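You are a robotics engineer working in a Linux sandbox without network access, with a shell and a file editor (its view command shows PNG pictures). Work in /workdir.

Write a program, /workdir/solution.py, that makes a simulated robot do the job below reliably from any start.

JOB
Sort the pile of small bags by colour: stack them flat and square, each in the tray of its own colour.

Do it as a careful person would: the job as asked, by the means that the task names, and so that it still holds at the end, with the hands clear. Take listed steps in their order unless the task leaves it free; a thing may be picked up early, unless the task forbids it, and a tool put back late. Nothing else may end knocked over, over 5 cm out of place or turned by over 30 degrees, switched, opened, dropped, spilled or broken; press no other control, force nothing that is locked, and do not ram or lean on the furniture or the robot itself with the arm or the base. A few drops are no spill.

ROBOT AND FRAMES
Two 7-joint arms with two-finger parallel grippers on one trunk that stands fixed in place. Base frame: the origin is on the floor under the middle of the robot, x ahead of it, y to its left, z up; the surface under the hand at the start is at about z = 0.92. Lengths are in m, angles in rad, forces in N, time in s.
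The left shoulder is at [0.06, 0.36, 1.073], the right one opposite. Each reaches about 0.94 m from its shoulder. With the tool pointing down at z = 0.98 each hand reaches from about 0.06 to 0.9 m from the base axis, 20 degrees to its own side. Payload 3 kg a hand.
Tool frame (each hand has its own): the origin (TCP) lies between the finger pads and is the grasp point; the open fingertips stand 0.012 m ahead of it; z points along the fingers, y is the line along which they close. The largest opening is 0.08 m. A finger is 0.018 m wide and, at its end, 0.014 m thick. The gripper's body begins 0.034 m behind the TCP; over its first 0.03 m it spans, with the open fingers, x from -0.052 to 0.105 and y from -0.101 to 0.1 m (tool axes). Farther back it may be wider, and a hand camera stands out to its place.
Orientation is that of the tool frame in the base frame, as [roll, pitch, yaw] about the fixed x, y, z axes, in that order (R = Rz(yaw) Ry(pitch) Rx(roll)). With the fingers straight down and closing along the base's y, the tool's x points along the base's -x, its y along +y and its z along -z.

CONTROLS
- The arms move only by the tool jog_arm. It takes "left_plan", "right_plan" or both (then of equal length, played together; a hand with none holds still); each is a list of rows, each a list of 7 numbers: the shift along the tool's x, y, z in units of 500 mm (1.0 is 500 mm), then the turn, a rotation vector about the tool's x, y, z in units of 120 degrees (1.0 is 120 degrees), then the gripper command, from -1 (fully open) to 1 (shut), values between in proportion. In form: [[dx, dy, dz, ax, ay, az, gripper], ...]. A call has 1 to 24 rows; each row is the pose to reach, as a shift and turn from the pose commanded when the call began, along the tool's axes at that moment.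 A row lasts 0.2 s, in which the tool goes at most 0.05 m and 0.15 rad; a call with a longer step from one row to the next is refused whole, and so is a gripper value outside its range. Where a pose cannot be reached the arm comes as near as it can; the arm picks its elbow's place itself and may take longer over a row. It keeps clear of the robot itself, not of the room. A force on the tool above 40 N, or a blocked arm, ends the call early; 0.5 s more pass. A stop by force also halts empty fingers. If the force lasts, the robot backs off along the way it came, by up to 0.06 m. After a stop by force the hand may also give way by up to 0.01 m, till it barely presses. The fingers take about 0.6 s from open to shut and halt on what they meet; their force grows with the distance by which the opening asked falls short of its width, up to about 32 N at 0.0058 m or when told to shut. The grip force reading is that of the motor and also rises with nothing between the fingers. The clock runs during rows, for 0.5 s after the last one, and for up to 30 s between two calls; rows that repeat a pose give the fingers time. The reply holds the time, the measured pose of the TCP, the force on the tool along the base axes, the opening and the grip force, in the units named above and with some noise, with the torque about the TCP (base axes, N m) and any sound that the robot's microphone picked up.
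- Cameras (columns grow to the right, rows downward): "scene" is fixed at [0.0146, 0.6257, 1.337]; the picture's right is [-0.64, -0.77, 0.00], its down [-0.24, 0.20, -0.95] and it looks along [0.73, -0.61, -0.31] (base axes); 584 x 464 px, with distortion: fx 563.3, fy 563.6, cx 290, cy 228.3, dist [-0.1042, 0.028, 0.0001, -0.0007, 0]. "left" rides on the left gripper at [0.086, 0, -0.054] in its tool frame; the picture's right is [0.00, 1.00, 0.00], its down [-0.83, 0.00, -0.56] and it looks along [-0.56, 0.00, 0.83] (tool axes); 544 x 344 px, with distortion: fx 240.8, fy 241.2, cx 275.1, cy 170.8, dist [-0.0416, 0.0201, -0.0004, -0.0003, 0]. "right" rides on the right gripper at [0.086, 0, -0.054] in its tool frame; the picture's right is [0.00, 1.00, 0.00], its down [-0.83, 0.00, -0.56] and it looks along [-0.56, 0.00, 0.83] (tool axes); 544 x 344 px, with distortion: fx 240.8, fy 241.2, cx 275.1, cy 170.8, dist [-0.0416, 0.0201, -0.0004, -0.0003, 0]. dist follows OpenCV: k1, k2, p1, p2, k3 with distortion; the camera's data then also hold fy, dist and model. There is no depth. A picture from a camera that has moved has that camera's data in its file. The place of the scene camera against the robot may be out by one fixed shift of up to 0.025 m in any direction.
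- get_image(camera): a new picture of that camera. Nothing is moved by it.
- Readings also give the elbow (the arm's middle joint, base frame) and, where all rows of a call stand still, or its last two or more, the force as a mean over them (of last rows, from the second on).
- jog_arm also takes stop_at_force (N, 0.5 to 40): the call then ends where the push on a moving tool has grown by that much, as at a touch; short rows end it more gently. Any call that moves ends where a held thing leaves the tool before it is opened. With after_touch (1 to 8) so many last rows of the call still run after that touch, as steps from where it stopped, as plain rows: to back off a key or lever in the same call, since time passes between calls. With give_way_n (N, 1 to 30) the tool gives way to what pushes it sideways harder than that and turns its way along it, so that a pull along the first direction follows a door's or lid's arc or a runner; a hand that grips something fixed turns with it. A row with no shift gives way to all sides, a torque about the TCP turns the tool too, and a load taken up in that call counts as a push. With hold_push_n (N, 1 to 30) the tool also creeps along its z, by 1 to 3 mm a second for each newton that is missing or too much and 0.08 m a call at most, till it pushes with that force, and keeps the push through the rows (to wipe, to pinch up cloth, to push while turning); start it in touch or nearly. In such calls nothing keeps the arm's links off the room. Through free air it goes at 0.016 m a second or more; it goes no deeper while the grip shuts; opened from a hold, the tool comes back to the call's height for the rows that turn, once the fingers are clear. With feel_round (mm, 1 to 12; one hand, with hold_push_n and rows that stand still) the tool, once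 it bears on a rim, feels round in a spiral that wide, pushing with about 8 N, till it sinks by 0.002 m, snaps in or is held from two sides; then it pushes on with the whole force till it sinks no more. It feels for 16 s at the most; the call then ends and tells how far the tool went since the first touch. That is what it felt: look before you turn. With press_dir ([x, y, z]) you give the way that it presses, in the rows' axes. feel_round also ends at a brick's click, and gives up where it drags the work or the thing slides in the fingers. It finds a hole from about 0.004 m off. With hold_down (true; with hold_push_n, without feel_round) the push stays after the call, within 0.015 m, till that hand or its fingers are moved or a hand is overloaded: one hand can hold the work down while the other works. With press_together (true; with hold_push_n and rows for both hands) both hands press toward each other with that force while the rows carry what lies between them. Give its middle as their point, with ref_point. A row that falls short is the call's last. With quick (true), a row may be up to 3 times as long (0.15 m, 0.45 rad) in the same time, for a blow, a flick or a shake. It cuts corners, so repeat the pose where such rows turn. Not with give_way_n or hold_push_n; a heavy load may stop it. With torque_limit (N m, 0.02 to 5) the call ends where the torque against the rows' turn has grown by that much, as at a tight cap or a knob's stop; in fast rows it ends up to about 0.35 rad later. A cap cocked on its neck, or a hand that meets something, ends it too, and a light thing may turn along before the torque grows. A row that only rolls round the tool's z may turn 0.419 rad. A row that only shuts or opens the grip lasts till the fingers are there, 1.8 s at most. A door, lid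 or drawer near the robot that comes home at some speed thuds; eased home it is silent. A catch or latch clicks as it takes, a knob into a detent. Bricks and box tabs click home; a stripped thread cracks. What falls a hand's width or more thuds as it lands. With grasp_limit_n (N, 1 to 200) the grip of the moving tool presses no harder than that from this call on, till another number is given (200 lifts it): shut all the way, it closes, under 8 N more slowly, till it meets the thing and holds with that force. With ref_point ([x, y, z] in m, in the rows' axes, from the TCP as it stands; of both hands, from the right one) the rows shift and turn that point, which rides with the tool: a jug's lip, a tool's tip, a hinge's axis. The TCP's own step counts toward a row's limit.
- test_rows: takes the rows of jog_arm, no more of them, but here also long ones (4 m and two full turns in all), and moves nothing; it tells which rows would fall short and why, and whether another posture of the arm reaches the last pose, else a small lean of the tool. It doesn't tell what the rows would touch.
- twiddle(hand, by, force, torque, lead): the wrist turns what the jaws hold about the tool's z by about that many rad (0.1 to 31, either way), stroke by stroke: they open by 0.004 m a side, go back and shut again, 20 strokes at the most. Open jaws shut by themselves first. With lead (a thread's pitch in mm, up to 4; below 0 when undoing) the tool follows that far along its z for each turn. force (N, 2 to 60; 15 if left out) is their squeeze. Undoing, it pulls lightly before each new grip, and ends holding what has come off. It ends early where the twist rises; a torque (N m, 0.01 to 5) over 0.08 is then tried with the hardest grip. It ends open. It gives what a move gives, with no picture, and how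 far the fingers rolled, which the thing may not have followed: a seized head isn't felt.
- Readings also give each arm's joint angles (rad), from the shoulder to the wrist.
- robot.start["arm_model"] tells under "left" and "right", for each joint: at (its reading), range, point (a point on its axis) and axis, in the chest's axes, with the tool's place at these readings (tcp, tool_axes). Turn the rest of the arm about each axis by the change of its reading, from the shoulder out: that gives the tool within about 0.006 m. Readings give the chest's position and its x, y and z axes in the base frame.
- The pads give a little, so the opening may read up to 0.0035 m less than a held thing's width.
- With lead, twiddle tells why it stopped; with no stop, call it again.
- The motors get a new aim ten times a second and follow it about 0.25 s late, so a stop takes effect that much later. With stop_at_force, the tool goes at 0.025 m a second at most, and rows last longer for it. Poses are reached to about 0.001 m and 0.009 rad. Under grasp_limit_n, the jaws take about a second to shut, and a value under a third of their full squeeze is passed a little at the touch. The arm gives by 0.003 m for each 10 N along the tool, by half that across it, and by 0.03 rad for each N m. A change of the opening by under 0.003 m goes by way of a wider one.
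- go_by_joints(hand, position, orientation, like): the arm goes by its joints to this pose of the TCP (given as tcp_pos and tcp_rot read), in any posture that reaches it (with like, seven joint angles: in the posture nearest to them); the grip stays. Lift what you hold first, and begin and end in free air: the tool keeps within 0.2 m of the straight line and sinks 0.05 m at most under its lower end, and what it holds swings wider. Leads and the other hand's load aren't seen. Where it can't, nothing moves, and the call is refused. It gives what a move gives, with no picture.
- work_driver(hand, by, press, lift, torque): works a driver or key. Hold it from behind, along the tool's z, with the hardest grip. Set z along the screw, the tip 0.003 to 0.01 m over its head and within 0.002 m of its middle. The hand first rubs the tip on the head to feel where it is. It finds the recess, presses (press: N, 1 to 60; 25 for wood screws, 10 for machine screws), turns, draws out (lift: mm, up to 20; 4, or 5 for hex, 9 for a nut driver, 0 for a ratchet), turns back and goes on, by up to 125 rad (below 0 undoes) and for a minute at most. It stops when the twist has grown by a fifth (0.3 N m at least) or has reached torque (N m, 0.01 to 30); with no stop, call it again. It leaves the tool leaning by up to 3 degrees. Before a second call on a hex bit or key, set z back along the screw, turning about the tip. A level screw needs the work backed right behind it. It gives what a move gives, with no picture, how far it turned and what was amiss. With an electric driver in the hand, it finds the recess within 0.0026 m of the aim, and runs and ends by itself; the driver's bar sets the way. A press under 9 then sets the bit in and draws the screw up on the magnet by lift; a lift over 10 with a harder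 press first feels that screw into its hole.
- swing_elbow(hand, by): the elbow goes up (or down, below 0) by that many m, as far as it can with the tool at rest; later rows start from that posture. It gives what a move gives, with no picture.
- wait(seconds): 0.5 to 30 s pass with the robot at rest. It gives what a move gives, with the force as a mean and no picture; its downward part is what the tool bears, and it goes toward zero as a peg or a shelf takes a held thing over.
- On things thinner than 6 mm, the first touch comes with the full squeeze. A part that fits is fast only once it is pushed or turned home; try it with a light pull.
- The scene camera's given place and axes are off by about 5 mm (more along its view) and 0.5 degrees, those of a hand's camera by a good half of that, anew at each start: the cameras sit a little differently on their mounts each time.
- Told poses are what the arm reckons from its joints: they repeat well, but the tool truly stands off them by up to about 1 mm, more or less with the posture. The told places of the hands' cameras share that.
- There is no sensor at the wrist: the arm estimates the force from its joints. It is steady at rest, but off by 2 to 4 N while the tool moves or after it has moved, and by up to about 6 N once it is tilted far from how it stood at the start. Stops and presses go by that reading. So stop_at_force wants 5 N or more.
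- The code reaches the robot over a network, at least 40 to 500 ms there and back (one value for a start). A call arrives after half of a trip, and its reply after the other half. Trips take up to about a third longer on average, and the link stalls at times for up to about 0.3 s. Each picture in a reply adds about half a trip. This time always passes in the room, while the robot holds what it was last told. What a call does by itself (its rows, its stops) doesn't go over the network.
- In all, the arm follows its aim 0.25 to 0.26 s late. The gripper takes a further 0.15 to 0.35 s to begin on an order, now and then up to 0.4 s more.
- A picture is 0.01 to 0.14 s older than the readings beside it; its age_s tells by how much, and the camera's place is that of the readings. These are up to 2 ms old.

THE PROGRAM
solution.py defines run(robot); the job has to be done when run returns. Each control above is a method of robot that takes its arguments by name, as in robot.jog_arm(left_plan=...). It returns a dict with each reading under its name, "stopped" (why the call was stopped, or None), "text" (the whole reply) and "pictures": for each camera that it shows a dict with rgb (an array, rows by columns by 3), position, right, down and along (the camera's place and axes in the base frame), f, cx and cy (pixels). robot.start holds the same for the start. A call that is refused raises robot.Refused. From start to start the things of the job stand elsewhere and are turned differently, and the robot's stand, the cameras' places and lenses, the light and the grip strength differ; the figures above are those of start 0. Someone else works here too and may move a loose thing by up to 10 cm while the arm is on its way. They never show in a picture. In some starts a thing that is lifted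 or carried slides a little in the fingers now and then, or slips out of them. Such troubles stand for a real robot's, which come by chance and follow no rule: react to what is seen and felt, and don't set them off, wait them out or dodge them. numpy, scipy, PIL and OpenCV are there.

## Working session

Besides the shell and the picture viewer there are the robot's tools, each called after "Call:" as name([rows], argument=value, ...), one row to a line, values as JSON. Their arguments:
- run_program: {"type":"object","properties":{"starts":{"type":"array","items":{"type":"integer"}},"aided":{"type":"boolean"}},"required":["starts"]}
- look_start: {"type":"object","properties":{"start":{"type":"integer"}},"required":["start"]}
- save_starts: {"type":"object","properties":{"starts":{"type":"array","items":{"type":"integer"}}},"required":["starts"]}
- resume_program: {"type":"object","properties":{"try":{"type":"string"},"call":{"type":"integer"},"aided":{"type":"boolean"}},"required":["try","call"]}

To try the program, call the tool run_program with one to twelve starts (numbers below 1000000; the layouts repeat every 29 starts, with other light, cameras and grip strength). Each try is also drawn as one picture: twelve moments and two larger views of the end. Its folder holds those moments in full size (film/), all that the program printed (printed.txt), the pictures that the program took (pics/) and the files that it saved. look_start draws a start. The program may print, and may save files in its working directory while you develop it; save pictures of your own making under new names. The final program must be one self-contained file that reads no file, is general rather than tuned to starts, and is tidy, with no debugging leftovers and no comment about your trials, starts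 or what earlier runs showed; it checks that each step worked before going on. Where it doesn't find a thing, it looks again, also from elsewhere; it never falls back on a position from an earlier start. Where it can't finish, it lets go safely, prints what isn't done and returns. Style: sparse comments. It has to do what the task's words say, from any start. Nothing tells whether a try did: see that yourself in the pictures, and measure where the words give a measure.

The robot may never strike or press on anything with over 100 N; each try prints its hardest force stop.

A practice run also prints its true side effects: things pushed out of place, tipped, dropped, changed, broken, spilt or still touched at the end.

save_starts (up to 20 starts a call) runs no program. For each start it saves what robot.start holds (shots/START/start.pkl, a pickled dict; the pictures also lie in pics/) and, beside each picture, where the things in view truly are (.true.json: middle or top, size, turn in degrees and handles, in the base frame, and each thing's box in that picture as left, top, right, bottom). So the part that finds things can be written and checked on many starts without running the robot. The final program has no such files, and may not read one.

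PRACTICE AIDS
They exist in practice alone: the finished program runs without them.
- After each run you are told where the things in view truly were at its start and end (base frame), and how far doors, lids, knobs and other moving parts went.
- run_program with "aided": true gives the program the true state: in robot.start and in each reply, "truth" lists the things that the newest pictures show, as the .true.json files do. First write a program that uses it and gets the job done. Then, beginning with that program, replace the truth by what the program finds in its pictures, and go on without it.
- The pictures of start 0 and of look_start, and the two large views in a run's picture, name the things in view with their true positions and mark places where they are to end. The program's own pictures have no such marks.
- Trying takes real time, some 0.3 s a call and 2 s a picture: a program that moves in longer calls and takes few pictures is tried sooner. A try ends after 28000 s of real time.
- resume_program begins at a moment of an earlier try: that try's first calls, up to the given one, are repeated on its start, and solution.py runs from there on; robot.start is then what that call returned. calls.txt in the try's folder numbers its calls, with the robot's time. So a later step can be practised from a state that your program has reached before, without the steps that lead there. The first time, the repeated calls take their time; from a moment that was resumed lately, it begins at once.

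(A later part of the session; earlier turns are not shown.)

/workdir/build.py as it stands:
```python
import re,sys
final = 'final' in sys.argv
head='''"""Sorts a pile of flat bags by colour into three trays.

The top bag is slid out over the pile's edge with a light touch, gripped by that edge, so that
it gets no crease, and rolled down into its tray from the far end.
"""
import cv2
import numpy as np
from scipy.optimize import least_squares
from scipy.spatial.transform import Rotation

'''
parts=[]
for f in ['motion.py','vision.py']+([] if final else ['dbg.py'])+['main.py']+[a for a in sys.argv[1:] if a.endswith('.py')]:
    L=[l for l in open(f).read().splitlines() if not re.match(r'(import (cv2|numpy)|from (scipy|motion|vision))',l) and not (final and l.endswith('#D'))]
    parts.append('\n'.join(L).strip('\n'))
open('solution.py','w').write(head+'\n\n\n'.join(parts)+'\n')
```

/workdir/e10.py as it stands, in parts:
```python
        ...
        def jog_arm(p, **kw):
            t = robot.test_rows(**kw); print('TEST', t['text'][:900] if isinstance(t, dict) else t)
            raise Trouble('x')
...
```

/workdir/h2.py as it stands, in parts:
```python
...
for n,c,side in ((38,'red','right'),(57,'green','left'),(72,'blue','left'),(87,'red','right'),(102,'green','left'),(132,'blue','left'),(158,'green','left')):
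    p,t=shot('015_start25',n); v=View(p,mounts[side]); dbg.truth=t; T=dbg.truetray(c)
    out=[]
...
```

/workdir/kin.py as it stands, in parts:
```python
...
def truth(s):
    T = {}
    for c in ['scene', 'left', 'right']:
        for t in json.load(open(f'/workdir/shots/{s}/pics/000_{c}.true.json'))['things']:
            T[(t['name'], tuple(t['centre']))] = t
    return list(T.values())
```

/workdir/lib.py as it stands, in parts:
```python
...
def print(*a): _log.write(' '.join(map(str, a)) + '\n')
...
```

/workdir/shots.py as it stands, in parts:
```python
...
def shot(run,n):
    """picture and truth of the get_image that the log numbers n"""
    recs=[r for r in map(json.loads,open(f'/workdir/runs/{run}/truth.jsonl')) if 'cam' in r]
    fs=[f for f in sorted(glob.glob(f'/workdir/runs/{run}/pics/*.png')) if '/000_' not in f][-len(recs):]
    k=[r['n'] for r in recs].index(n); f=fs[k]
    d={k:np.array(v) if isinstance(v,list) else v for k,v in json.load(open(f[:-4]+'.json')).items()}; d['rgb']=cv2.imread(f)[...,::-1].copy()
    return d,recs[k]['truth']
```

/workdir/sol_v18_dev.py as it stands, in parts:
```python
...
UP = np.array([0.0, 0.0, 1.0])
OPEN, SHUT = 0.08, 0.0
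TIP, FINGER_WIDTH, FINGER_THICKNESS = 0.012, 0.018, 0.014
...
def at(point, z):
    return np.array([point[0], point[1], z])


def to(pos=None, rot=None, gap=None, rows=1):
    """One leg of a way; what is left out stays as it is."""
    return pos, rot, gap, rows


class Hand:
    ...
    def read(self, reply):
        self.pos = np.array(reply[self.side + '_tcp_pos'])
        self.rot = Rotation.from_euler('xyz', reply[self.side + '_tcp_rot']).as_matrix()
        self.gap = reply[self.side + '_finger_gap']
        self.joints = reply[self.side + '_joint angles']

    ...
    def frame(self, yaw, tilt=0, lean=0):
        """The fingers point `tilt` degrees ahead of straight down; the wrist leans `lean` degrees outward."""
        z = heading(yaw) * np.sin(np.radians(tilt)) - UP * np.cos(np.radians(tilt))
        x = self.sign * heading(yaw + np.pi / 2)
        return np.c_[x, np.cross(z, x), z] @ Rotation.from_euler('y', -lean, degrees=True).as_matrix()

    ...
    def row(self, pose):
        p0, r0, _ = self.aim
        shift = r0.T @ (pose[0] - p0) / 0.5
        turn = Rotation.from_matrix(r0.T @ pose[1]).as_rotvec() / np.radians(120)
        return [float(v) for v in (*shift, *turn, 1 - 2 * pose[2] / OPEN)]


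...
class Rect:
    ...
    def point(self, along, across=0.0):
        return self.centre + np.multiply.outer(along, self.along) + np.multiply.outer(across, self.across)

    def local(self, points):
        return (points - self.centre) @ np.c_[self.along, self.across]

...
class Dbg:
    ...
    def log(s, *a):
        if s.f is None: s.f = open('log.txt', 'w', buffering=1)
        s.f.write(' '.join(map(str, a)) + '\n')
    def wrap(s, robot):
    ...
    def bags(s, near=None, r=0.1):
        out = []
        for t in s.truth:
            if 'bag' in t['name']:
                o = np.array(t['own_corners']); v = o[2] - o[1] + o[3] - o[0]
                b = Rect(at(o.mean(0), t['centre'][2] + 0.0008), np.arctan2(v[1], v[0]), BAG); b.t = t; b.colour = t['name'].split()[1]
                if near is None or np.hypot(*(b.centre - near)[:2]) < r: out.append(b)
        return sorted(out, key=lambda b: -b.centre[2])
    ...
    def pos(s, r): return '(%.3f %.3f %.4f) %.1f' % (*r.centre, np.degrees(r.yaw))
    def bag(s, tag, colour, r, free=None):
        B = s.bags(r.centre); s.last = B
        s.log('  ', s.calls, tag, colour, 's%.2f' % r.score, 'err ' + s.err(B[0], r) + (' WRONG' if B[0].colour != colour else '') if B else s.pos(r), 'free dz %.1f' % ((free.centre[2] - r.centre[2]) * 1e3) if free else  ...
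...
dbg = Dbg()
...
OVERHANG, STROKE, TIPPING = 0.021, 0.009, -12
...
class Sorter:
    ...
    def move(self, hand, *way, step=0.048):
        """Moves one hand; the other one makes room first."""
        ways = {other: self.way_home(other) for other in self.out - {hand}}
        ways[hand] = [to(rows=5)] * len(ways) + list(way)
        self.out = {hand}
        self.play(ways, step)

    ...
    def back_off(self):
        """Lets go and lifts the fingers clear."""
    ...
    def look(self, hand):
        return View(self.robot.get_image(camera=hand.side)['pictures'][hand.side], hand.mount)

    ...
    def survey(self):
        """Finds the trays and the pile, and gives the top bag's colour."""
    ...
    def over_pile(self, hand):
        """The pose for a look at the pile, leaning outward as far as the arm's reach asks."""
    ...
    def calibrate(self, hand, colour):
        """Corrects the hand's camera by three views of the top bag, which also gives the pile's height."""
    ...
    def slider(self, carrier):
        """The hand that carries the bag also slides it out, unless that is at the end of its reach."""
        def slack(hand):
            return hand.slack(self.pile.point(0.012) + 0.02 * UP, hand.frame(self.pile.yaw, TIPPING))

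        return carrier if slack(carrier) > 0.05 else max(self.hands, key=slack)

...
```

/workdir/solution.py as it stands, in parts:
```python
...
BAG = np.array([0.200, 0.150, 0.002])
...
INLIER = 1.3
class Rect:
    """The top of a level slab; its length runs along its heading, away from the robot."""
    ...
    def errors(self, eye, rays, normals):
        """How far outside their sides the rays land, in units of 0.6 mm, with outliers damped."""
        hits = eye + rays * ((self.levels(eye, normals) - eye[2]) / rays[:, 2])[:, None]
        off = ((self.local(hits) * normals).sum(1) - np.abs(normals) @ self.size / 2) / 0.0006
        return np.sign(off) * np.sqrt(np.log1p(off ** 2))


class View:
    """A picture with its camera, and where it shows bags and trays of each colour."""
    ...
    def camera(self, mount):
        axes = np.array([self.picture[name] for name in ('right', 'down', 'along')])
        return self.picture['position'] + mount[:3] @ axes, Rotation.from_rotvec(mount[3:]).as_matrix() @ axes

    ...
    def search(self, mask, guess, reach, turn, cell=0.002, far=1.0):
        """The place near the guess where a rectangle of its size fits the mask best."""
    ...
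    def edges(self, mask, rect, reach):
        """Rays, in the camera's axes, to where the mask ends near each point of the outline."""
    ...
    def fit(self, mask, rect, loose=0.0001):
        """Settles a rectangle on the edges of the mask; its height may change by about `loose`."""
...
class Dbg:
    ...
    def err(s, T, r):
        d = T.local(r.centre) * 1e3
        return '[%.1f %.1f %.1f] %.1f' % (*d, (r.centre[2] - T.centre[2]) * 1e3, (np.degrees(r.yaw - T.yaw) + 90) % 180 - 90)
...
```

```bash
cd /workdir && grep -nE "==|slide|TROUBLE|stack|gap|again|top|SHORT" runs/018_start39/log.txt | sed -E 's/TRUE (. \[[^]]*\] [-0-9.]* top [0-9.]*).*/TRUE \1/' | cut -c1-175 | awk '/== green.* t 3[0-9][0-9]/{f=1} f' | head -48
```

```text
90:== green left slider left t 348.7
91:   167 slide press 3.0 len 25 share 0.79 s0.99 follower None over 21 ('true 27', [-20, 5, 5], '[0.7 -0.3 -3.1] 0.1', 'droop 1 top 0')
92:   169 slide press 3.0 len 5 share 0.65 s0.97 follower None over 24 ('true 32', [-23, 7, 8], '[0.9 0.2 -3.1] 0.3', 'droop 1 top 0')
93:   gap 0.0018
94:   172 hover gap 0.0018 green s0.37 err [1.8 0.5 -0.5] 0.3 
96:   176 stack s0.95 [-0.9 1.1 -5.5] -0.4 TRUE g [-0.5 0.5 -6.2] -0.3 top 0.929
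97:   178 top red s0.99 err [0.7 0.6 -2.2] 0.5 free dz 0.2
98:   180 top red s0.71 err [0.0 0.3 -2.4] -0.1 free dz -2.9
99:== red right slider right t 384.2
100:   183 slide press 7.0 len 25 share 0.40 s0.99 follower None over 11 ('true 7', [-9, -6], '[-0.6 0.6 -3.7] -0.1', 'droop -1 top 1')
101:!! SHORT 184 stopped in row 10 (right hand): the held thing left the tool; the commanded pose is now the measured one ["right joints allow a turn about the tool's z of: [2
103:   189 slide press 7.0 len 15 share 0.28 s1.00 follower None over 15 ('true 8', [-14, -8], '[-0.6 0.5 -3.9] -0.2', 'droop -1 top 1')
104:   191 slide press 7.0 len 11 share -0.22 s1.00 follower None over 13 ('true 9', [-12, -6], '[-0.3 1.2 -4.1] -0.1', 'droop -1 top 1')
105:!! SHORT 192 stopped in row 9 (right hand): the held thing left the tool; the commanded pose is now the measured one ["right joints allow a turn about the tool's z of: [2.
107:   197 slide press 7.0 len 13 share 0.37 s0.98 follower 7 over 18 ('true 9', [-17, -11], '[0.2 0.8 -4.2] -0.2', 'droop -0 top 1')
109:   200 slide press 7.0 len 19 share 0.89 s0.99 follower 12 over 24 ('true 14', [-34, -23], '[0.5 0.9 -4.2] -0.1', 'droop 1 top 0')
110:!! SHORT 201 stopped in row 20 (right hand): the held thing left the tool; the commanded pose is now the measured one ["right joints allow a turn about the tool's z of: [2
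112:   206 slide press 7.0 len 14 share 0.73 s0.95 follower 15 over 22 ('true 16', [-45, -32], '[0.7 0.9 -4.4] -0.2', 'droop 2 top 0')
113:TROUBLE the top bag would not slide off the others
114:   210 top red s0.80 err [0.6 0.6 -3.5] -0.2 free dz -1.6
115:== red right slider right t 441.3
117:!! SHORT 212 stopped in row 6 (right hand): the held thing left the tool; the commanded pose is now the measured one ["right joints allow a turn about the tool's z of: [2.
119:   217 slide press 7.0 len 24 share 0.46 s0.57 follower None over 13 ('true 19', [-13, -9], '[2.4 0.3 -2.7] -0.3', 'droop 5 top 0')
120:!! SHORT 218 stopped in row 8 (right hand): the held thing left the tool; the commanded pose is now the measured one ["right joints allow a turn about the tool's z of: [2.
122:   223 slide press 7.0 len 13 share 0.46 s0.53 follower 19 over 19 ('true 20', [-20, -16], '[3.6 0.9 -2.9] -0.1', 'droop 8 top 1')
123:!! SHORT 224 stopped in row 10 (right hand): the held thing left the tool; the commanded pose is now the measured one ["right joints allow a turn about the tool's z of: [2
125:   229 slide press 7.0 len 7 share 0.62 s0.46 follower 21 over 23 ('true 24', [-26, -17], '[4.6 0.7 -2.0] -0.3', 'droop 9 top 1')
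126:!! SHORT 230 stopped in row 10 (right hand): the held thing left the tool; the commanded pose is now the measured one ["right joints allow a turn about the tool's z of: [2
128:   235 slide press 7.0 len 5 share 0.35 s0.42 follower 22 over 23 ('true 26', [-28, -18], '[5.4 1.1 -2.0] -0.3', 'droop 11 top 1')
129:   gap 0.0018
130:   238 hover gap 0.0018 red s0.35 err [2.2 -1.1 0.0] 0.0 
132:   242 stack s0.61 [4.6 -2.8 -0.2] -0.9 TRUE r [7.5 -2.0 -4.2] -1.1 top 0.931
133:   244 top blue s0.97 err [0.8 0.7 -3.4] -0.1 free dz -0.4
134:== blue right slider right t 494.9
136:!! SHORT 246 stopped in row 4 (right hand): the held thing left the tool; the commanded pose is now the measured one ["right joints allow a turn about the tool's z of: [2.
138:   251 slide press 7.0 len 25 share 0.24 s0.77 follower None over 7 ('true 1000', [-6], '[1.2 -0.1 -2.7] -0.1', 'droop 5 top 1')
139:!! SHORT 252 stopped in row 10 (right hand): the held thing left the tool; the commanded pose is now the measured one ["right joints allow a turn about the tool's z of: [2
141:   257 slide press 7.0 len 19 share 0.15 s0.74 follower None over 10 ('true 1000', [-9], '[0.6 0.2 -2.9] 0.3', 'droop 7 top 1')
142:   259 slide press 7.0 len 16 share 0.04 s0.60 follower None over 11 ('true 1000', [-12], '[2.9 0.0 -3.1] -0.4', 'droop 9 top 1')
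143:   261 slide press 7.0 len 15 share 0.55 s0.60 follower None over 20 ('true 1000', [-24], '[7.2 0.3 -1.1] -0.4', 'droop 15 top 1')
144:   263 slide press 7.0 len 6 share 0.23 s0.53 follower 1 over 21 ('true 1000', [-30], '[11.4 1.3 -0.2] -0.5', 'droop 22 top 2')
145:!! SHORT 264 stopped in row 7 (right hand): the force on the tool passed its limit at 40 N (the readings are from after the stop); the commanded pose is now the measured o
148:   269 slide press 7.0 len 25 share -0.26 s0.48 follower 1 over -6 ('true 1000', [-24], '[12.7 0.3 0.7] -0.4', 'droop 25 top 2')
149:TROUBLE the top bag would not slide off the others
150:   273 top blue s0.39 err [13.5 -0.5 1.7] -0.6 free dz -3.0
151:   275 top blue s0.52 err [10.1 0.8 1.6] -0.0 free dz -2.4
152:== blue right slider right t 545.9
153:!! SHORT 276 stopped in row 8 (right hand): the held thing left the tool; the commanded pose is now the measured one ["right joints allow a turn about the tool's z of: [2.
```

```bash
cd /workdir && grep -E "==|slide|TROUBLE|calib|again|SHORT" runs/018_start39/log.txt | sed -E 's/follower None //; s/\(right hand\).*left the tool.*/HELD-LEFT/' | cut -c1-150 | awk '/== green.* t 348/{exit} 1'; echo; for s in 29 43 47 54 34 56 52; do echo "$s: $(grep calib runs/018_start$s/log.txt | sed -E 's/.*calibrate (.).*err \[[^ ]* [^ ]* ([^]]*)\].*/\1 \2/' | tr '\n' ' ')"; grep -E "slide press" runs/018_start$s/log.txt | sed -E "s/.*press ([0-9]).0 len ([0-9]*) share ([-0-9.]*).*true ([0-9]*)', \[[-0-9]*(, ([-0-9]*))?.*droop ([-0-9]*) top ([0-9]*).*/p\1 \2x\3 o\4 l\6;/" | tr '\n' ' '; echo; done
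```

```text
   13 calibrate left [-0.3 -2.6  2.8  2.4 -0.2 -0.1] red s0.88 err [0.9 1.0 -2.1] 0.4 
   21 calibrate right [0.7 3.4 2.  1.1 2.6 4. ] red s0.94 err [-0.2 0.7 -3.3] -0.1 
== red right slider right t 37.7
   30 slide press 3.0 len 25 share 0.86 s1.00 over 22 ('true 21', [-22, 0, 0, 0, 0], '[0.1 0.7 -3.3] -0.1', 'droop 1 top 0')
== green left slider left t 69.2
   44 slide press 3.0 len 27 share 0.72 s1.00 over 19 ('true 15', [-19, 1, 1, 0, 0], '[1.2 -0.1 -2.8] 0.2', 'droop 1 top 0')
   46 slide press 3.0 len 7 share 0.91 s1.00 over 25 ('true 22', [-27, 1, 1, 0, 0], '[1.6 0.1 -2.8] 0.4', 'droop 1 top 0')
== blue right slider right t 106.4
   60 slide press 3.0 len 26 share 0.72 s0.91 over 19 ('true 16', [-19, 1, 1, 1, 0], '[-0.1 -0.0 -3.5] -0.1', 'droop 1 top 0')
   62 slide press 3.0 len 7 share 1.07 s0.92 over 26 ('true 23', [-27, 1, 0, 0, 0], '[-0.1 0.3 -3.5] -0.3', 'droop 1 top 0')
== red right slider right t 138.5
   74 slide press 3.0 len 25 share 0.85 s0.98 over 22 ('true 18', [-22, 0, 0, 0, 0], '[0.4 0.2 -3.5] -0.0', 'droop 1 top 0')
== green left slider left t 171.4
   88 slide press 3.0 len 27 share 0.68 s0.92 over 12 ('true 16', [-18, 2, 1, 1, 1], '[1.2 -0.4 -3.3] 0.2', 'droop 1 top 0')
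   90 slide press 3.0 len 14 share 0.89 s0.86 over 25 ('true 28', [-30, 1, 1, 1, 1], '[1.0 -0.6 -3.4] 0.3', 'droop 2 top 0')
== red right slider right t 212.8
   105 slide press 3.0 len 27 share 0.55 s1.00 over 12 ('true 10', [-15, 0, 0, -1, 0], '[0.3 0.9 -3.6] -0.1', 'droop 1 top 0')
   107 slide press 4.0 len 14 share 0.95 s0.98 over 25 ('true 24', [-29, 0, 0, -1, 0], '[0.3 0.5 -3.8] 0.0', 'droop 1 top 0')
== blue right slider right t 247.2
   119 slide press 4.0 len 27 share 0.14 s0.61 over 1 ('true 1', [-4, -3, 3, 3, 3], '[-0.3 0.2 -3.2] -0.0', 'droop 0 top 0')
   122 slide press 5.0 len 25 share 0.31 s0.52 over 9 ('true 8', [-11, -3, 7, 6, 7], '[-0.6 0.3 -3.1] 0.1', 'droop 1 top 0')
   124 slide press 6.0 len 17 share 0.70 s0.52 over 21 ('true 19', [-25, -5, 11, 11, 11], '[0.5 0.3 -3.1] 0.1', 'droop 1 top 0')
   126 slide press 6.0 len 5 share 0.19 s0.55 over 22 ('true 20', [-25, -4, 11, 11, 11], '[0.3 0.1 -3.1] -0.2', 'droop 1 top 0')
== blue right slider right t 299.7
   139 slide press 7.0 len 25 share 0.70 s1.00 over 19 ('true 34', [-17, 2, 2, 2], '[-0.1 -0.1 -3.3] -0.1', 'droop 1 top 0')
!! SHORT 140 stopped in row 8 HELD-LEFT
   145 slide press 7.0 len 7 share -0.67 s1.00 over 14 ('true 31', [-13, 5, 4, 4], '[0.1 0.0 -3.3] -0.1', 'droop 1 top 0')
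!! SHORT 146 stopped in row 10 HELD-LEFT
   151 slide press 7.0 len 12 share 0.33 s0.99 over 18 ('true 37', [-17, 6, 7, 6], '[0.4 0.1 -3.3] 0.1', 'droop 2 top 0')
   153 slide press 7.0 len 8 share 0.91 s0.98 over 25 ('true 45', [-25, 7, 8, 7], '[0.7 0.2 -3.4] 0.2', 'droop 3 top 0')

29: l -0.9 r -1.8 
p3 25x0.96 o23 l-1; p3 26x0.89 o19 l1; p3 26x0.79 o17 l0; p3 5x0.74 o22 l1; p3 26x0.85 o18 l0; p3 27x0.85 o20 l0; p3 8x0.94 o28 l1; p3 25x0.90 o18 l0; p3 27x0.77 o22 l1; p3 7x1.02 o27 l-2; p3 26x0.91 o27 l1; p3 25x0.93 o27 l3; p3 25x0.88 o25 l1; p3 26x0.91 o1000 l; 
43: l -0.5 r -2.4 
p3 25x0.68 o17 l0; p3 8x1.02 o25 l0; p3 26x0.82 o15 l-1; p3 27x0.82 o20 l2; p3 27x0.77 o18 l1; p3 6x0.83 o23 l1; p3 27x0.98 o23 l0; p3 5x1.09 o29 l0; p3 26x0.69 o15 l1; p3 8x0.95 o22 l2; p3 27x0.84 o23 l2; p3 27x0.80 o21 l1; p3 6x0.99 o27 l0; p3 25x0.91 o28 l3; p3 25x0.86 o26 l2; p3 26x0.79 o1000 l; p3 5x0.62 o1000 l; 
47: l -2.0 r -1.7 
p3 25x0.79 o20 l0; p3 5x0.97 o25 l0; p3 25x0.75 o15 l1; p3 6x1.04 o22 l0; p3 25x0.83 o17 l0; p3 25x0.79 o17 l0; p3 5x0.84 o22 l0; p3 27x0.85 o20 l1; p3 8x0.62 o27 l2; p3 25x0.78 o17 l2; p3 5x0.71 o21 l2; p3 27x0.66 o18 l2; p3 9x1.06 o28 l2; p3 27x0.92 o25 l1; p3 24x0.79 o25 l4; p3 5x0.92 o29 l4; p3 25x0.92 o23 l-2; p3 25x0.91 o1000 l; 
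54: l -1.3 r -1.3 
p3 25x0.82 o20 l0; p3 26x0.69 o14 l1; p3 8x0.83 o20 l1; p3 27x0.68 o15 l0; p3 9x0.72 o21 l0; p3 25x0.77 o15 l0; p3 6x0.78 o20 l0; p3 27x0.82 o19 l0; p3 10x1.05 o30 l0; p3 25x0.80 o15 l0; p3 5x1.01 o21 l0; p3 27x0.70 o21 l3; p3 10x1.02 o31 l2; p3 27x0.82 o23 l2; p3 7x0.89 o29 l2; p3 25x0.85 o27 l4; p3 25x0.85 o26 l3; p3 25x0.91 o1000 l; 
34: l -2.3 r -2.2 
p3 25x0.78 o19 l0; p3 5x0.77 o24 l0; p3 26x0.75 o14 l0; p3 7x0.92 o20 l0; p3 26x0.88 o19 l-2; p3 25x0.85 o21 l0; p3 27x0.97 o24 l0; p3 24x0.78 o17 l2; p3 5x0.80 o21 l2; p3 27x0.78 o22 l1; p3 7x1.08 o29 l1; p3 27x0.78 o23 l3; p3 7x0.81 o30 l4; p3 25x0.90 o28 l3; p3 25x0.97 o26 l-1; p3 26x0.93 o1000 l; 
56: l -5.2 r -1.6 
p3 25x0.77 o19 l0; p3 6x1.23 o26 l0; p3 25x0.92 o16 l0; p3 25x0.80 o17 l0; p3 25x0.85 o19 l0; p3 27x0.69 o16 l1; p3 12x1.13 o27 l2; p3 24x0.96 o19 l0; p3 25x0.64 o18 l1; p3 9x0.95 o27 l0; p3 27x0.80 o19 l-1; p3 6x0.56 o26 l1; p4 24x0.89 o28 l2; p3 25x0.89 o26 l1; p4 25x0.75 o1000 l; p4 6x0.77 o1000 l; 
52: l -1.9 r -0.9 
p3 25x0.80 o20 l0; p3 5x0.92 o24 l0; p3 25x0.81 o16 l0; p3 25x0.66 o14 l1; p3 9x0.68 o20 l2; p3 25x0.75 o16 l1; p3 6x0.89 o22 l1; p3 27x0.85 o19 l0; p3 8x0.76 o27 l0; p3 24x0.94 o18 l0; p3 27x0.71 o21 l3; p3 8x0.78 o29 l4; p3 27x0.75 o22 l3; p3 7x0.96 o28 l2; p3 24x0.93 o24 l-1; p3 24x0.95 o27 l2; p3 25x0.95 o1000 l; 
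```

```bash
cd /workdir && cat > e11.py <<'EOF'
def run(robot):
    robot = dbg.wrap(robot)
    s = Sorter(robot)
    colour = s.survey()
    for hand in s.hands:
        s.calibrate(hand, colour)
        true = dbg.last[0].centre[2]
        if s.slider(hand) is not hand: continue
        rot = hand.frame(s.pile.yaw); top = at(s.pile.point(0.006), true + TIP)
        s.move(hand, to(top + 0.04 * UP, rot, OPEN), to(top + 0.012 * UP, rows=2))
        for d in (-0.004, 0.001, 0.003, 0.005, 0.007):
            r = robot.jog_arm(**{hand.side + '_plan': [hand.row((top - d * UP, rot, OPEN))] * 3}); hand.read(r); hand.aim = (top - d * UP, rot, OPEN)
            dbg.log(hand.side, 'depth %.0f' % (d * 1e3), 'measured %.1f' % ((top[2] - hand.pos[2]) * 1e3), 'F', r[hand.side + '_contact_force'])
        s.move(hand, to(top + 0.012 * UP), to(rows=2))
        r = robot.jog_arm(**{hand.side + '_plan': [hand.row((top - 0.006 * UP, rot, OPEN))]}, stop_at_force=6); hand.read(r); hand.aim = (hand.pos, rot, OPEN)
        dbg.log(hand.side, 'stop', r['stopped'], 'measured %.1f' % ((top[2] - hand.pos[2]) * 1e3), 'F', r[hand.side + '_contact_force'])
        s.move(hand, to(top + 0.03 * UP), s.over_pile(hand))
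EOF
python3 build.py e11.py
```

```text
(no output)
```

Call:
run_program(starts=[39,56], aided=true)

```text
start 39: the program ran to its end; ended at 50 s after 36 calls; force stops 0; side effects: none; picture: runs/019_start39/film.png
truly, at the start (base frame, m): small blue bag middle [0.56, -0.038, 0.951], its own corners [[0.473, 0.062, 0.95], [0.435, -0.083, 0.95], [0.629, -0.133, 0.95], [0.667, 0.012, 0.95]], 100% lying open; small blue bag middle [0.562, -0.028, 0.957], its own corners [[0.477, 0.074, 0.957], [0.436, -0.071, 0.956], [0.629, -0.125, 0.956], [0.669, 0.02, 0.956]], 100% lying open; small blue bag middle [0.558, -0.04, 0.959], its own corners [[0.479, 0.067, 0.959], [0.43, -0.075, 0.958], [0.618, -0.141, 0.958], [0.668, 0.001, 0.958]], 100% lying open; small blue bag middle [0.561, -0.04, 0.967], its own corners [[0.48, 0.066, 0.967], [0.433, -0.076, 0.966], [0.623, -0.139, 0.966], [0.67, 0.003, 0.966]], 100% lying open; small red bag middle [0.561, -0.025, 0.953], its own corners [[0.469, 0.071, 0.952], [0.439, -0.076, 0.952], [0.635, -0.116, 0.952], [0.665, 0.031, 0.952]], 100% lying open; small red bag middle [0.564, -0.029, 0.961], its own corners [[0.479, 0.072, 0.961], [0.438, -0.072, 0.96], [0.631, -0.126, 0.96], [0.671, 0.018, 0.96]], 100% lying open; small red bag middle [0.564, -0.027, 0.965], its own corners [[0.479, 0.075, 0.964], [0.438, -0.069, 0.965], [0.63, -0.124, 0.964], [0.671, 0.02, 0.964]], 100% lying open; small red bag middle [0.558, -0.04, 0.971], its own corners [[0.481, 0.068, 0.971], [0.429, -0.073, 0.971], [0.617, -0.141, 0.97], [0.669, 0.0, 0.97]], 100% lying open; small green bag middle [0.558, -0.036, 0.955], its own corners [[0.465, 0.059, 0.954], [0.436, -0.089, 0.954], [0.632, -0.128, 0.954], [0.661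, 0.02, 0.954]], 100% lying open; small green bag middle [0.56, -0.04, 0.963], its own corners [[0.467, 0.054, 0.963], [0.438, -0.093, 0.962], [0.635, -0.131, 0.962], [0.663, 0.016, 0.962]], 100% lying open; small green bag middle [0.565, -0.03, 0.969], its own corners [[0.487, 0.077, 0.969], [0.437, -0.065, 0.969], [0.626, -0.131, 0.968], [0.676, 0.01, 0.968]], 100% lying open; blue tray middle [0.827, -0.074, 0.928], turned -90.0 degrees; red tray middle [0.827, -0.261, 0.928], turned -90.0 degrees; green tray middle [0.827, 0.113, 0.928], turned -90.0 degrees; flask cup middle [0.7, -0.43, 1.152], turned -70.0 degrees; vacuum flask middle [0.7, -0.43, 1.046], turned -70.0 degrees
truly, at the end (base frame, m): small blue bag middle [0.56, -0.038, 0.951], its own corners [[0.473, 0.062, 0.95], [0.435, -0.083, 0.95], [0.629, -0.133, 0.95], [0.667, 0.012, 0.95]], 100% lying open; small blue bag middle [0.562, -0.028, 0.957], its own corners [[0.477, 0.074, 0.957], [0.436, -0.071, 0.956], [0.629, -0.125, 0.956], [0.669, 0.02, 0.956]], 100% lying open; small blue bag middle [0.558, -0.04, 0.959], its own corners [[0.479, 0.067, 0.959], [0.43, -0.075, 0.958], [0.618, -0.141, 0.958], [0.668, 0.001, 0.958]], 100% lying open; small blue bag middle [0.561, -0.04, 0.967], its own corners [[0.48, 0.066, 0.967], [0.433, -0.076, 0.966], [0.623, -0.139, 0.966], [0.67, 0.003, 0.966]], 100% lying open; small red bag middle [0.561, -0.025, 0.953], its own corners [[0.469, 0.071, 0.952], [0.439, -0.076, 0.952], [0.635, -0.116, 0.952], [0.665, 0.031, 0.952]], 100% lying open; small red bag middle [0.564, -0.029, 0.961], its own corners [[0.479, 0.072, 0.961], [0.438, -0.072, 0.961], [0.631, -0.126, 0.96], [0.671, 0.019, 0.96]], 100% lying open; small red bag middle [0.564, -0.027, 0.965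], its own corners [[0.479, 0.075, 0.964], [0.438, -0.069, 0.965], [0.63, -0.124, 0.964], [0.671, 0.02, 0.964]], 100% lying open; small red bag middle [0.558, -0.04, 0.971], its own corners [[0.481, 0.068, 0.971], [0.43, -0.073, 0.971], [0.618, -0.141, 0.97], [0.669, 0.0, 0.97]], 100% lying open; small green bag middle [0.558, -0.036, 0.955], its own corners [[0.465, 0.059, 0.954], [0.436, -0.089, 0.954], [0.632, -0.128, 0.954], [0.661, 0.02, 0.954]], 100% lying open; small green bag middle [0.56, -0.04, 0.963], its own corners [[0.467, 0.054, 0.963], [0.438, -0.093, 0.962], [0.635, -0.131, 0.962], [0.663, 0.016, 0.962]], 100% lying open; small green bag middle [0.565, -0.031, 0.969], its own corners [[0.487, 0.077, 0.969], [0.437, -0.065, 0.969], [0.626, -0.131, 0.968], [0.676, 0.01, 0.968]], 100% lying open; blue tray middle [0.827, -0.074, 0.928], turned -90.0 degrees; red tray middle [0.827, -0.261, 0.928], turned -90.0 degrees; green tray middle [0.827, 0.113, 0.928], turned -90.0 degrees; flat brown box middle [0.552, -0.031, 0.935], turned -106.0 degrees; grey lid middle [0.56, 0.395, 0.931], turned -90.0 degrees

start 56: the program ran to its end; ended at 44 s after 33 calls; force stops 0; side effects: none; picture: runs/019_start56/film.png
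truly, at the start (base frame, m): small blue bag middle [0.52, 0.117, 0.951], its own corners [[0.465, 0.238, 0.95], [0.387, 0.11, 0.95], [0.558, 0.006, 0.95], [0.636, 0.134, 0.95]], 100% lying open; small blue bag middle [0.524, 0.126, 0.957], its own corners [[0.471, 0.248, 0.957], [0.391, 0.121, 0.956], [0.561, 0.015, 0.956], [0.64, 0.141, 0.956]], 100% lying open; small blue bag middle [0.516, 0.116, 0.959], its own corners [[0.472, 0.241, 0.959], [0.384, 0.119, 0.958], [0.546, 0.002, 0.958], [0.634, 0.123, 0.958]], 100% lying open; small blue bag middle [0.519, 0.116, 0.967], its own corners [[0.473, 0.24, 0.967], [0.387, 0.117, 0.966], [0.551, 0.002, 0.966], [0.637, 0.125, 0.966]], 100% lying open; small red bag middle [0.524, 0.13, 0.953], its own corners [[0.463, 0.247, 0.952], [0.392, 0.115, 0.952], [0.569, 0.021, 0.952], [0.639, 0.153, 0.952]], 100% lying open; small red bag middle [0.526, 0.124, 0.961], its own corners [[0.473, 0.246, 0.961], [0.393, 0.119, 0.96], [0.562, 0.013, 0.96], [0.642, 0.14, 0.96]], 100% lying open; small red bag middle [0.526, 0.127, 0.965], its own corners [[0.474, 0.249, 0.964], [0.393, 0.122, 0.965], [0.562, 0.015, 0.964], [0.643, 0.141, 0.964]], 100% lying open; small red bag middle [0.517, 0.116, 0.971], its own corners [[0.473, 0.242, 0.971], [0.384, 0.121, 0.971], [0.545, 0.002, 0.97], [0.634, 0.123, 0.97]], 100% lying open; small green bag middle [0.517, 0.12, 0.955], its own corners [[0.456, 0.237, 0.954], [0.386, 0.104, 0.954], [0.563, 0.011, 0.954], [0.632, 0.144, 0.954]], 100% lying open; small green bag middle [0.519, 0.115, 0.963], its own corners [[0.456, 0.232, 0.963], [0.387, 0.099, 0.962], [0.564, 0.007, 0.962], [0.634, 0.14, 0.962]], 100% lying open; small green bag middle [0.527, 0.123, 0.969], its own corners [[0.482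, 0.248, 0.969], [0.394, 0.127, 0.969], [0.556, 0.009, 0.968], [0.644, 0.13, 0.968]], 100% lying open; blue tray middle [0.777, 0.026, 0.928], turned -90.0 degrees; red tray middle [0.777, -0.161, 0.928], turned -90.0 degrees; green tray middle [0.777, 0.213, 0.928], turned -90.0 degrees; flask cup middle [0.65, -0.33, 1.152], turned -70.0 degrees; orange battery middle [0.564, 0.405, 0.952], turned -90.0 degrees
truly, at the end (base frame, m): small blue bag middle [0.524, 0.126, 0.957], its own corners [[0.471, 0.248, 0.957], [0.391, 0.121, 0.956], [0.561, 0.015, 0.956], [0.64, 0.142, 0.956]], 100% lying open; small blue bag middle [0.516, 0.116, 0.959], its own corners [[0.472, 0.241, 0.959], [0.384, 0.119, 0.958], [0.546, 0.002, 0.958], [0.634, 0.124, 0.958]], 100% lying open; small blue bag middle [0.519, 0.116, 0.967], its own corners [[0.472, 0.24, 0.967], [0.387, 0.117, 0.966], [0.551, 0.002, 0.966], [0.637, 0.125, 0.966]], 100% lying open; small red bag middle [0.524, 0.13, 0.953], its own corners [[0.463, 0.247, 0.952], [0.392, 0.115, 0.952], [0.569, 0.021, 0.952], [0.639, 0.153, 0.952]], 100% lying open; small red bag middle [0.526, 0.124, 0.961], its own corners [[0.473, 0.246, 0.961], [0.393, 0.119, 0.96], [0.562, 0.013, 0.96], [0.642, 0.14, 0.96]], 100% lying open; small red bag middle [0.526, 0.127, 0.965], its own corners [[0.474, 0.249, 0.964], [0.393, 0.122, 0.965], [0.562, 0.015, 0.964], [0.643, 0.142, 0.964]], 100% lying open; small red bag middle [0.517, 0.116, 0.971], its own corners [[0.473, 0.242, 0.971], [0.384, 0.121, 0.971], [0.545, 0.002, 0.97], [0.634, 0.123, 0.97]], 100% lying open; small green bag middle [0.517, 0.12, 0.955], its own corners [[0.456, 0.237, 0.954], [0.386, 0.104, 0.954], [0.563, 0.011, 0.954], [0.632, 0.144, 0.954]], 100%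 lying open; small green bag middle [0.519, 0.115, 0.963], its own corners [[0.456, 0.232, 0.963], [0.387, 0.099, 0.962], [0.565, 0.007, 0.962], [0.634, 0.14, 0.962]], 100% lying open; small green bag middle [0.527, 0.123, 0.969], its own corners [[0.482, 0.248, 0.969], [0.394, 0.127, 0.969], [0.556, 0.009, 0.968], [0.644, 0.13, 0.968]], 100% lying open; blue tray middle [0.777, 0.026, 0.928], turned -90.0 degrees; red tray middle [0.777, -0.161, 0.928], turned -90.0 degrees; green tray middle [0.777, 0.213, 0.928], turned -90.0 degrees; flat brown box middle [0.514, 0.126, 0.935], turned -122.0 degrees; red memory card middle [0.514, 0.405, 0.944], turned -90.0 degrees; grey lid middle [0.51, 0.495, 0.931], turned -90.0 degrees
```

```bash
cd /workdir && grep -hE "depth|stop|calib" runs/019_start*/log.txt | cut -c1-260
```

```text
   13 calibrate left [-0.4 -2.4  2.6  1.8 -0.3 -0.2] red s0.87 err [0.9 0.9 -2.1] 0.4 
left depth -4 measured -4.1 F [-1.6, 3.1, 0.0]
left depth 1 measured 0.6 F [-0.7, 3.1, 1.6]
left depth 3 measured 1.8 F [-1.2, 2.2, 4.7]
left depth 5 measured 3.6 F [-1.0, 3.5, 4.6]
left depth 7 measured 4.8 F [-1.7, 2.8, 5.4]
left stop None measured 4.3 F [-0.5, 3.7, 4.2]
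   28 calibrate right [1.2 3.3 2.6 0.7 3.6 4.7] red s0.91 err [-0.8 1.0 -3.9] -0.0 
right depth -4 measured -4.1 F [-0.5, -1.0, -1.3]
right depth 1 measured 0.6 F [-1.7, 0.1, -1.0]
right depth 3 measured 1.8 F [-1.9, -0.2, 0.9]
right depth 5 measured 3.9 F [-1.9, -1.2, 1.9]
right depth 7 measured 4.8 F [-1.2, -1.1, 3.3]
right stop None measured 4.0 F [0.6, -0.6, 3.3]
   10 calibrate left [ 1.9 -3.9 -9.1  4.4 -2.1  1.6] red s0.91 err [-0.9 -0.4 -4.8] 0.3 
left depth -4 measured -4.3 F [0.4, -0.1, 0.7]
left depth 1 measured 0.2 F [-0.9, 0.0, -0.6]
left depth 3 measured 1.7 F [-1.1, -1.1, 0.0]
left depth 5 measured 3.9 F [-1.7, 0.1, 1.6]
left depth 7 measured 4.8 F [-1.2, -1.2, 3.1]
left stop None measured 3.9 F [-0.6, -1.3, 3.0]
   25 calibrate right [ 3.6 -2.2  7.5  0.6 -0.1  0.3] red s0.88 err [-0.2 0.0 -1.5] 0.0 
right depth -4 measured -3.6 F [2.0, 0.5, -0.3]
right depth 1 measured 0.7 F [1.8, 0.6, 0.5]
right depth 3 measured 1.9 F [1.9, 0.6, 2.0]
right depth 5 measured 3.8 F [1.8, 0.7, 2.9]
right depth 7 measured 4.0 F [1.1, -0.3, 6.0]
right stop None measured 4.2 F [0.6, -0.4, 4.6]
```

```bash
cd /workdir && grep -nE "top blue" runs/018_start39/log.txt | head -4; sed -n '112,119p' runs/018_start39/calls.txt; cat > e12.py <<'EOF'
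def run(robot):
    robot = dbg.wrap(robot)
    J = Sorter(robot)
    hand = min(J.hands, key=lambda h: h.pos[2]); J.out = {hand}
    def state():
        J.look(hand)
        return [b for b in dbg.bags() if b.centre[0] < 0.68 and b.centre[2] > 0.945]
    B = state(); J.pile = B[0]; z = B[0].centre[2]
    def inch(bag, length, depth, way, stroke):
        level, tipped = hand.frame(bag.yaw), hand.frame(bag.yaw, way * TIPPING)
        strokes = int(np.ceil(length / stroke - 1e-6)); gap = OPEN - 2 * length / strokes; W = []
        for done in np.arange(strokes) * length / strokes:
            middle = at(bag.point(0.006 - way * done * 0.8 - (way < 0) * 0.006), z - depth)
            tcp, pivot = middle + TIP * UP, middle + way * (gap / 2 + FINGER_THICKNESS) * bag.along
            raised = pivot + tipped @ level.T @ (tcp - pivot)
            W += [to(tcp + 0.014 * UP, level, OPEN, 2), to(tcp + 0.004 * UP), to(tcp), to(), to(gap=gap), to(raised, tipped, rows=2), to(), to(raised + 0.016 * UP)]
        try: J.move(hand, *W, J.over_pile(hand))
        except Trouble: J.back_off(); J.move(hand, J.over_pile(hand))
    for depth in DEPTHS:
        for way in (1, -1):
            inch(B[0], 0.027, depth / 1e3, way, 0.009)
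            N = state()
            dbg.log('depth', depth, way, [round(o.local(n.centre)[0] * 1e3) for o, n in zip(B, N)], 'yaw %.1f' % np.degrees(N[0].yaw - B[0].yaw), 'ridge %.0f' % ((N[0].t['top_z'] - z) * 1e3))
            B = N
DEPTHS = (3, 2, 4, 1, 5, 6, 7, 3)
EOF
python3 build.py e12.py
```

```text
29:   55 top blue s0.67 err [1.8 -0.3 -3.0] 0.1 free dz 2.0
30:   57 top blue s0.89 err [-0.5 -0.9 -3.3] -0.7 free dz -0.0
63:   116 top blue s0.64 err [-0.4 -0.1 -3.2] -0.0 free dz 0.3
73:   136 top blue s0.98 err [0.1 0.1 -3.3] -0.2 free dz -0.1
112 244.9 s jog_arm
113 245.0 s get_image
114 247.2 s jog_arm
115 247.2 s get_image
116 254.1 s jog_arm
117 257.4 s jog_arm
118 257.5 s get_image
119 264.2 s jog_arm
```

Call:
resume_program(try="018_start39", call=115, aided=true)

```text
start 39: the program ran to its end; ended at 420 s after 49 calls; force stops 0; side effects: none; picture: runs/020_start39/film.png
truly, at the start (base frame, m): small blue bag middle [0.56, -0.038, 0.951], its own corners [[0.473, 0.062, 0.95], [0.435, -0.083, 0.95], [0.629, -0.133, 0.95], [0.667, 0.012, 0.95]], 100% lying open; small blue bag middle [0.562, -0.028, 0.957], its own corners [[0.477, 0.074, 0.957], [0.436, -0.071, 0.956], [0.629, -0.125, 0.956], [0.669, 0.02, 0.956]], 100% lying open; small blue bag middle [0.558, -0.04, 0.959], its own corners [[0.479, 0.067, 0.959], [0.43, -0.075, 0.958], [0.618, -0.141, 0.958], [0.668, 0.001, 0.958]], 100% lying open; small blue bag middle [0.561, -0.04, 0.967], its own corners [[0.48, 0.066, 0.967], [0.433, -0.076, 0.966], [0.623, -0.139, 0.966], [0.67, 0.003, 0.966]], 100% lying open; small red bag middle [0.561, -0.025, 0.953], its own corners [[0.469, 0.071, 0.952], [0.439, -0.076, 0.952], [0.635, -0.116, 0.952], [0.665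, 0.031, 0.952]], 100% lying open; small red bag middle [0.564, -0.029, 0.961], its own corners [[0.479, 0.072, 0.961], [0.438, -0.072, 0.96], [0.631, -0.126, 0.96], [0.671, 0.018, 0.96]], 100% lying open; small red bag middle [0.564, -0.027, 0.965], its own corners [[0.479, 0.075, 0.964], [0.438, -0.069, 0.965], [0.63, -0.124, 0.964], [0.671, 0.02, 0.964]], 100% lying open; small red bag middle [0.558, -0.04, 0.971], its own corners [[0.481, 0.068, 0.971], [0.429, -0.073, 0.971], [0.617, -0.141, 0.97], [0.669, 0.0, 0.97]], 100% lying open; small green bag middle [0.558, -0.036, 0.955], its own corners [[0.465, 0.059, 0.954], [0.436, -0.089, 0.954], [0.632, -0.128, 0.954], [0.661, 0.02, 0.954]], 100% lying open; small green bag middle [0.56, -0.04, 0.963], its own corners [[0.467, 0.054, 0.963], [0.438, -0.093, 0.962], [0.635, -0.131, 0.962], [0.663, 0.016, 0.962]], 100% lying open; small green bag middle [0.565, -0.03, 0.969], its own corners [[0.487, 0.077, 0.969], [0.437, -0.065, 0.969], [0.626, -0.131, 0.968], [0.676, 0.01, 0.968]], 100% lying open; blue tray middle [0.827, -0.074, 0.928], turned -90.0 degrees; red tray middle [0.827, -0.261, 0.928], turned -90.0 degrees; green tray middle [0.827, 0.113, 0.928], turned -90.0 degrees; flask cup middle [0.7, -0.43, 1.152], turned -70.0 degrees; vacuum flask middle [0.7, -0.43, 1.046], turned -70.0 degrees
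truly, at the end (base frame, m): small blue bag middle [0.561, -0.036, 0.951], its own corners [[0.476, 0.067, 0.95], [0.435, -0.077, 0.95], [0.627, -0.133, 0.95], [0.669, 0.011, 0.95]], 100% lying open; small blue bag middle [0.564, -0.027, 0.957], its own corners [[0.483, 0.078, 0.957], [0.437, -0.065, 0.957], [0.627, -0.126, 0.956], [0.673, 0.017, 0.956]], 100% lying open; small blue bag middle [0.604, -0.051, 0.958], its own corners [[0.614, 0.081, 0.958], [0.484, 0.006, 0.959], [0.584, -0.167, 0.957], [0.714, -0.092, 0.951]], 100% lying open; small blue bag middle [0.835, -0.074, 0.925], its own corners [[0.725, 0.001, 0.925], [0.725, -0.149, 0.925], [0.925, -0.149, 0.925], [0.925, 0.001, 0.925]], 100% lying open; small red bag middle [0.562, -0.023, 0.953], its own corners [[0.472, 0.075, 0.952], [0.439, -0.072, 0.953], [0.633, -0.116, 0.952], [0.667, 0.03, 0.952]], 100% lying open; small red bag middle [0.836, -0.261, 0.929], its own corners [[0.725, -0.188, 0.929], [0.728, -0.338, 0.929], [0.927, -0.335, 0.929], [0.925, -0.185, 0.929]], 100% lying open; small red bag middle [0.837, -0.26, 0.927], its own corners [[0.727, -0.187, 0.927], [0.729, -0.337, 0.927], [0.929, -0.334, 0.927], [0.927, -0.184, 0.927]], 100% lying open; small red bag middle [0.836, -0.262, 0.925], its own corners [[0.727, -0.186, 0.925], [0.726, -0.336, 0.925], [0.926, -0.337, 0.925], [0.927, -0.187, 0.925]], 100% lying open; small green bag middle [0.558, -0.035, 0.955], its own corners [[0.468, 0.063, 0.955], [0.435, -0.084, 0.955], [0.63, -0.128, 0.954], [0.663, 0.019, 0.954]], 100% lying open; small green bag middle [0.834, 0.114, 0.927], its own corners [[0.724, 0.189, 0.927], [0.724, 0.039, 0.927], [0.924, 0.039, 0.927], [0.924, 0.189, 0.927]], 100% lying open; small green bag middle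 [0.836, 0.113, 0.925], its own corners [[0.726, 0.188, 0.925], [0.727, 0.038, 0.925], [0.927, 0.039, 0.925], [0.926, 0.189, 0.925]], 100% lying open; blue tray middle [0.827, -0.074, 0.928], turned -90.0 degrees; red tray middle [0.827, -0.261, 0.928], turned -90.0 degrees; green tray middle [0.827, 0.113, 0.928], turned -90.0 degrees; flat brown box middle [0.553, -0.031, 0.935], turned -106.0 degrees; grey lid middle [0.56, 0.395, 0.931], turned -90.0 degrees
```

```bash
cd /workdir; grep -hE "depth|SHORT" runs/020_start39/log.txt | cut -c1-130
```

```text
depth 3 1 [-19, 0, 1, 1, 0] yaw -1.6 ridge -1
depth 3 -1 [23, -2, -2, -2, -2] yaw -1.3 ridge -1
depth 2 1 [-9, 1, 0, 1, 0] yaw -4.1 ridge -1
depth 2 -1 [22, -4, -3, -3, -3] yaw -1.7 ridge -1
depth 4 1 [-18, 2, 1, 1, 1] yaw -6.6 ridge -1
depth 4 -1 [22, -3, -3, -3, -3] yaw -0.9 ridge -1
depth 1 1 [5, 1, 0, 1, 1] yaw -0.9 ridge -1
depth 1 -1 [8, 0, 0, 0, 0] yaw 0.1 ridge -1
depth 5 1 [-18, 6, 5, 5, 5] yaw -7.6 ridge -1
depth 5 -1 [21, -2, -2, -2, -2] yaw -0.3 ridge -1
depth 6 1 [-21, 2, 2, 2, 2] yaw -6.9 ridge -1
depth 6 -1 [20, -2, -3, -3, -3] yaw 1.8 ridge -1
depth 7 1 [-23, 0, 1, 2, 2] yaw -4.1 ridge 0
depth 7 -1 [9, -2, -2, -2, -2] yaw 1.6 ridge 0
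depth 3 1 [-7, 3, 2, 2, 3] yaw -6.7 ridge 0
depth 3 -1 [23, -1, 0, 0, 0] yaw -1.4 ridge 0
```

```bash
cd /workdir && cat > c1.py <<'EOF'
import re,sys,json
from shots import *
exec(open('solution.py').read())
def joint(groups, colour, bag, inset=False, doubt=np.array([0.002,0.002,0.003,0.005,0.005,0.005])):
    k=len(groups); mounts=np.zeros((k,6)); ins=0
    for loose in (0.02,0.003):
        data=[]
        for g,views in enumerate(groups):
            for view in views:
                view.origin,view.axes=view.camera(mounts[g])
                r=view.fit(view.bag[colour],view.search(view.bag[colour],bag,0.02,0.1),loose)
                data.append((g,view,*view.edges(view.bag[colour],r,0.003)))
        def misfit(p):
            rect=Rect(p[:3],p[3],BAG-[2*p[4],2*p[4],0]); M=p[5:].reshape(k,6); off=[]
            for g,view,rays,normals in data:
                o,a=view.camera(M[g]); off.append(rect.errors(o,rays@a,normals))
            return np.concatenate([*off,(3*M/doubt).ravel(),[p[4]/(0.001 if inset else 1e-6)]])
        best=least_squares(misfit,[*bag.centre,bag.yaw,0,*mounts.ravel()],x_scale=0.001)
        mounts=best.x[5:].reshape(k,6); bag=Rect(best.x[:3],best.x[3],BAG,np.mean(np.abs(best.fun[:-6*k-1])<INLIER)); ins=best.x[4]
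    return mounts,bag,ins
res=[]
for run in ['018_start%d'%s for s in (29,43,47,54,34,56,52,39)]+['015_start0','015_start18','015_start25','013_start1','013_start14','013_start27']:
    ns=[int(l.split()[0]) for l in open(f'runs/{run}/log.txt') if 'calibrate' in l][:2]
    recs=[r['n'] for r in map(json.loads,open(f'runs/{run}/truth.jsonl')) if 'cam' in r]
    groups=[]
    for n in ns:
        i=recs.index(n); S=[shot(run,m) for m in recs[i-2:i+1]]; groups.append([View(p,np.zeros(6)) for p,t in S]); dbg.truth=S[1][1]
    T=[b for b in dbg.bags()][0]; g=Rect(T.centre+[0.004,-0.003,0.003],T.yaw+0.02,BAG)
    out=run
    row=[]
    for kw in (dict(doubt=np.repeat([0.003,0.005],3)),dict(),dict(inset=True)):
        m,b,ins=joint(groups,'red',g,**kw); out+=' | s%.2f %s in %.2f'%(b.score,dbg.err(T,b),ins*1e3); row.append((b.centre[2]-T.centre[2])*1e3)
    res.append(row); print(out)
print(np.mean(res,0).round(2),np.std(res,0).round(2))
EOF
python3 c1.py
```

```text
018_start29 | s0.91 [0.0 -0.1 -1.2] 0.3 in -0.00 | s0.91 [0.0 -0.1 -1.4] 0.3 in -0.00 | s0.91 [0.2 -0.1 -1.2] 0.3 in -0.37
018_start43 | s0.93 [-0.3 -0.1 -1.3] 0.2 in -0.00 | s0.92 [-0.3 -0.1 -1.3] 0.2 in -0.00 | s0.92 [-0.3 -0.0 -1.2] 0.2 in -0.11
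018_start47 | s0.94 [-0.3 -0.0 -1.6] -0.1 in -0.00 | s0.94 [-0.4 -0.0 -1.5] -0.1 in -0.00 | s0.94 [-0.2 0.0 -1.4] -0.1 in -0.50
018_start54 | s0.92 [0.3 -0.7 -1.8] -0.0 in -0.00 | s0.93 [0.3 -0.7 -1.8] -0.0 in -0.00 | s0.90 [0.9 -0.6 -1.7] -0.0 in -1.39
018_start34 | s0.85 [0.7 0.3 -1.6] 0.1 in -0.00 | s0.84 [0.7 0.3 -1.5] 0.1 in -0.00 | s0.83 [0.8 0.3 -1.4] 0.1 in -0.28
018_start56 | s0.92 [-0.9 -0.1 -3.5] 0.2 in 0.00 | s0.91 [-0.9 -0.1 -3.1] 0.1 in 0.00 | s0.91 [-1.0 -0.2 -3.2] 0.2 in 0.41
018_start52 | s0.92 [-0.5 1.1 -1.3] 0.3 in -0.00 | s0.93 [-0.5 1.1 -1.2] 0.3 in -0.00 | s0.89 [-0.0 1.0 -0.6] 0.3 in -1.49
018_start39 | s0.91 [0.3 0.9 -2.7] 0.2 in -0.00 | s0.91 [0.3 0.8 -2.7] 0.2 in -0.00 | s0.91 [0.5 0.9 -2.5] 0.2 in -0.80
015_start0 | s0.92 [0.7 0.2 -2.3] 0.3 in -0.00 | s0.93 [0.7 0.2 -2.1] 0.3 in -0.00 | s0.93 [0.8 0.2 -2.1] 0.2 in -0.03
015_start18 | s0.87 [-0.3 0.3 -4.0] 0.1 in -0.00 | s0.87 [-0.3 0.3 -4.1] 0.0 in -0.00 | s0.87 [-0.2 0.3 -4.1] 0.0 in -0.37
015_start25 | s0.92 [-0.6 0.2 -1.7] -0.2 in -0.00 | s0.92 [-0.6 0.2 -1.6] -0.2 in -0.00 | s0.92 [-0.3 0.1 -1.4] -0.2 in -0.94
013_start1 | s0.90 [-0.5 -0.4 -1.5] -0.0 in -0.00 | s0.90 [-0.5 -0.4 -1.4] -0.0 in -0.00 | s0.89 [-0.4 -0.4 -1.4] -0.0 in -0.24
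013_start14 | s0.89 [-1.0 -0.1 -1.4] 0.1 in -0.00 | s0.88 [-1.1 -0.1 -1.4] 0.1 in -0.00 | s0.89 [-0.9 -0.1 -1.2] 0.1 in -0.40
013_start27 | s0.89 [-0.3 0.4 -2.0] -0.0 in -0.00 | s0.89 [-0.3 0.4 -2.0] -0.0 in -0.00 | s0.89 [0.1 0.5 -2.0] -0.0 in -0.71
[-1.99 -1.93 -1.82] [0.83 0.8  0.89]
```

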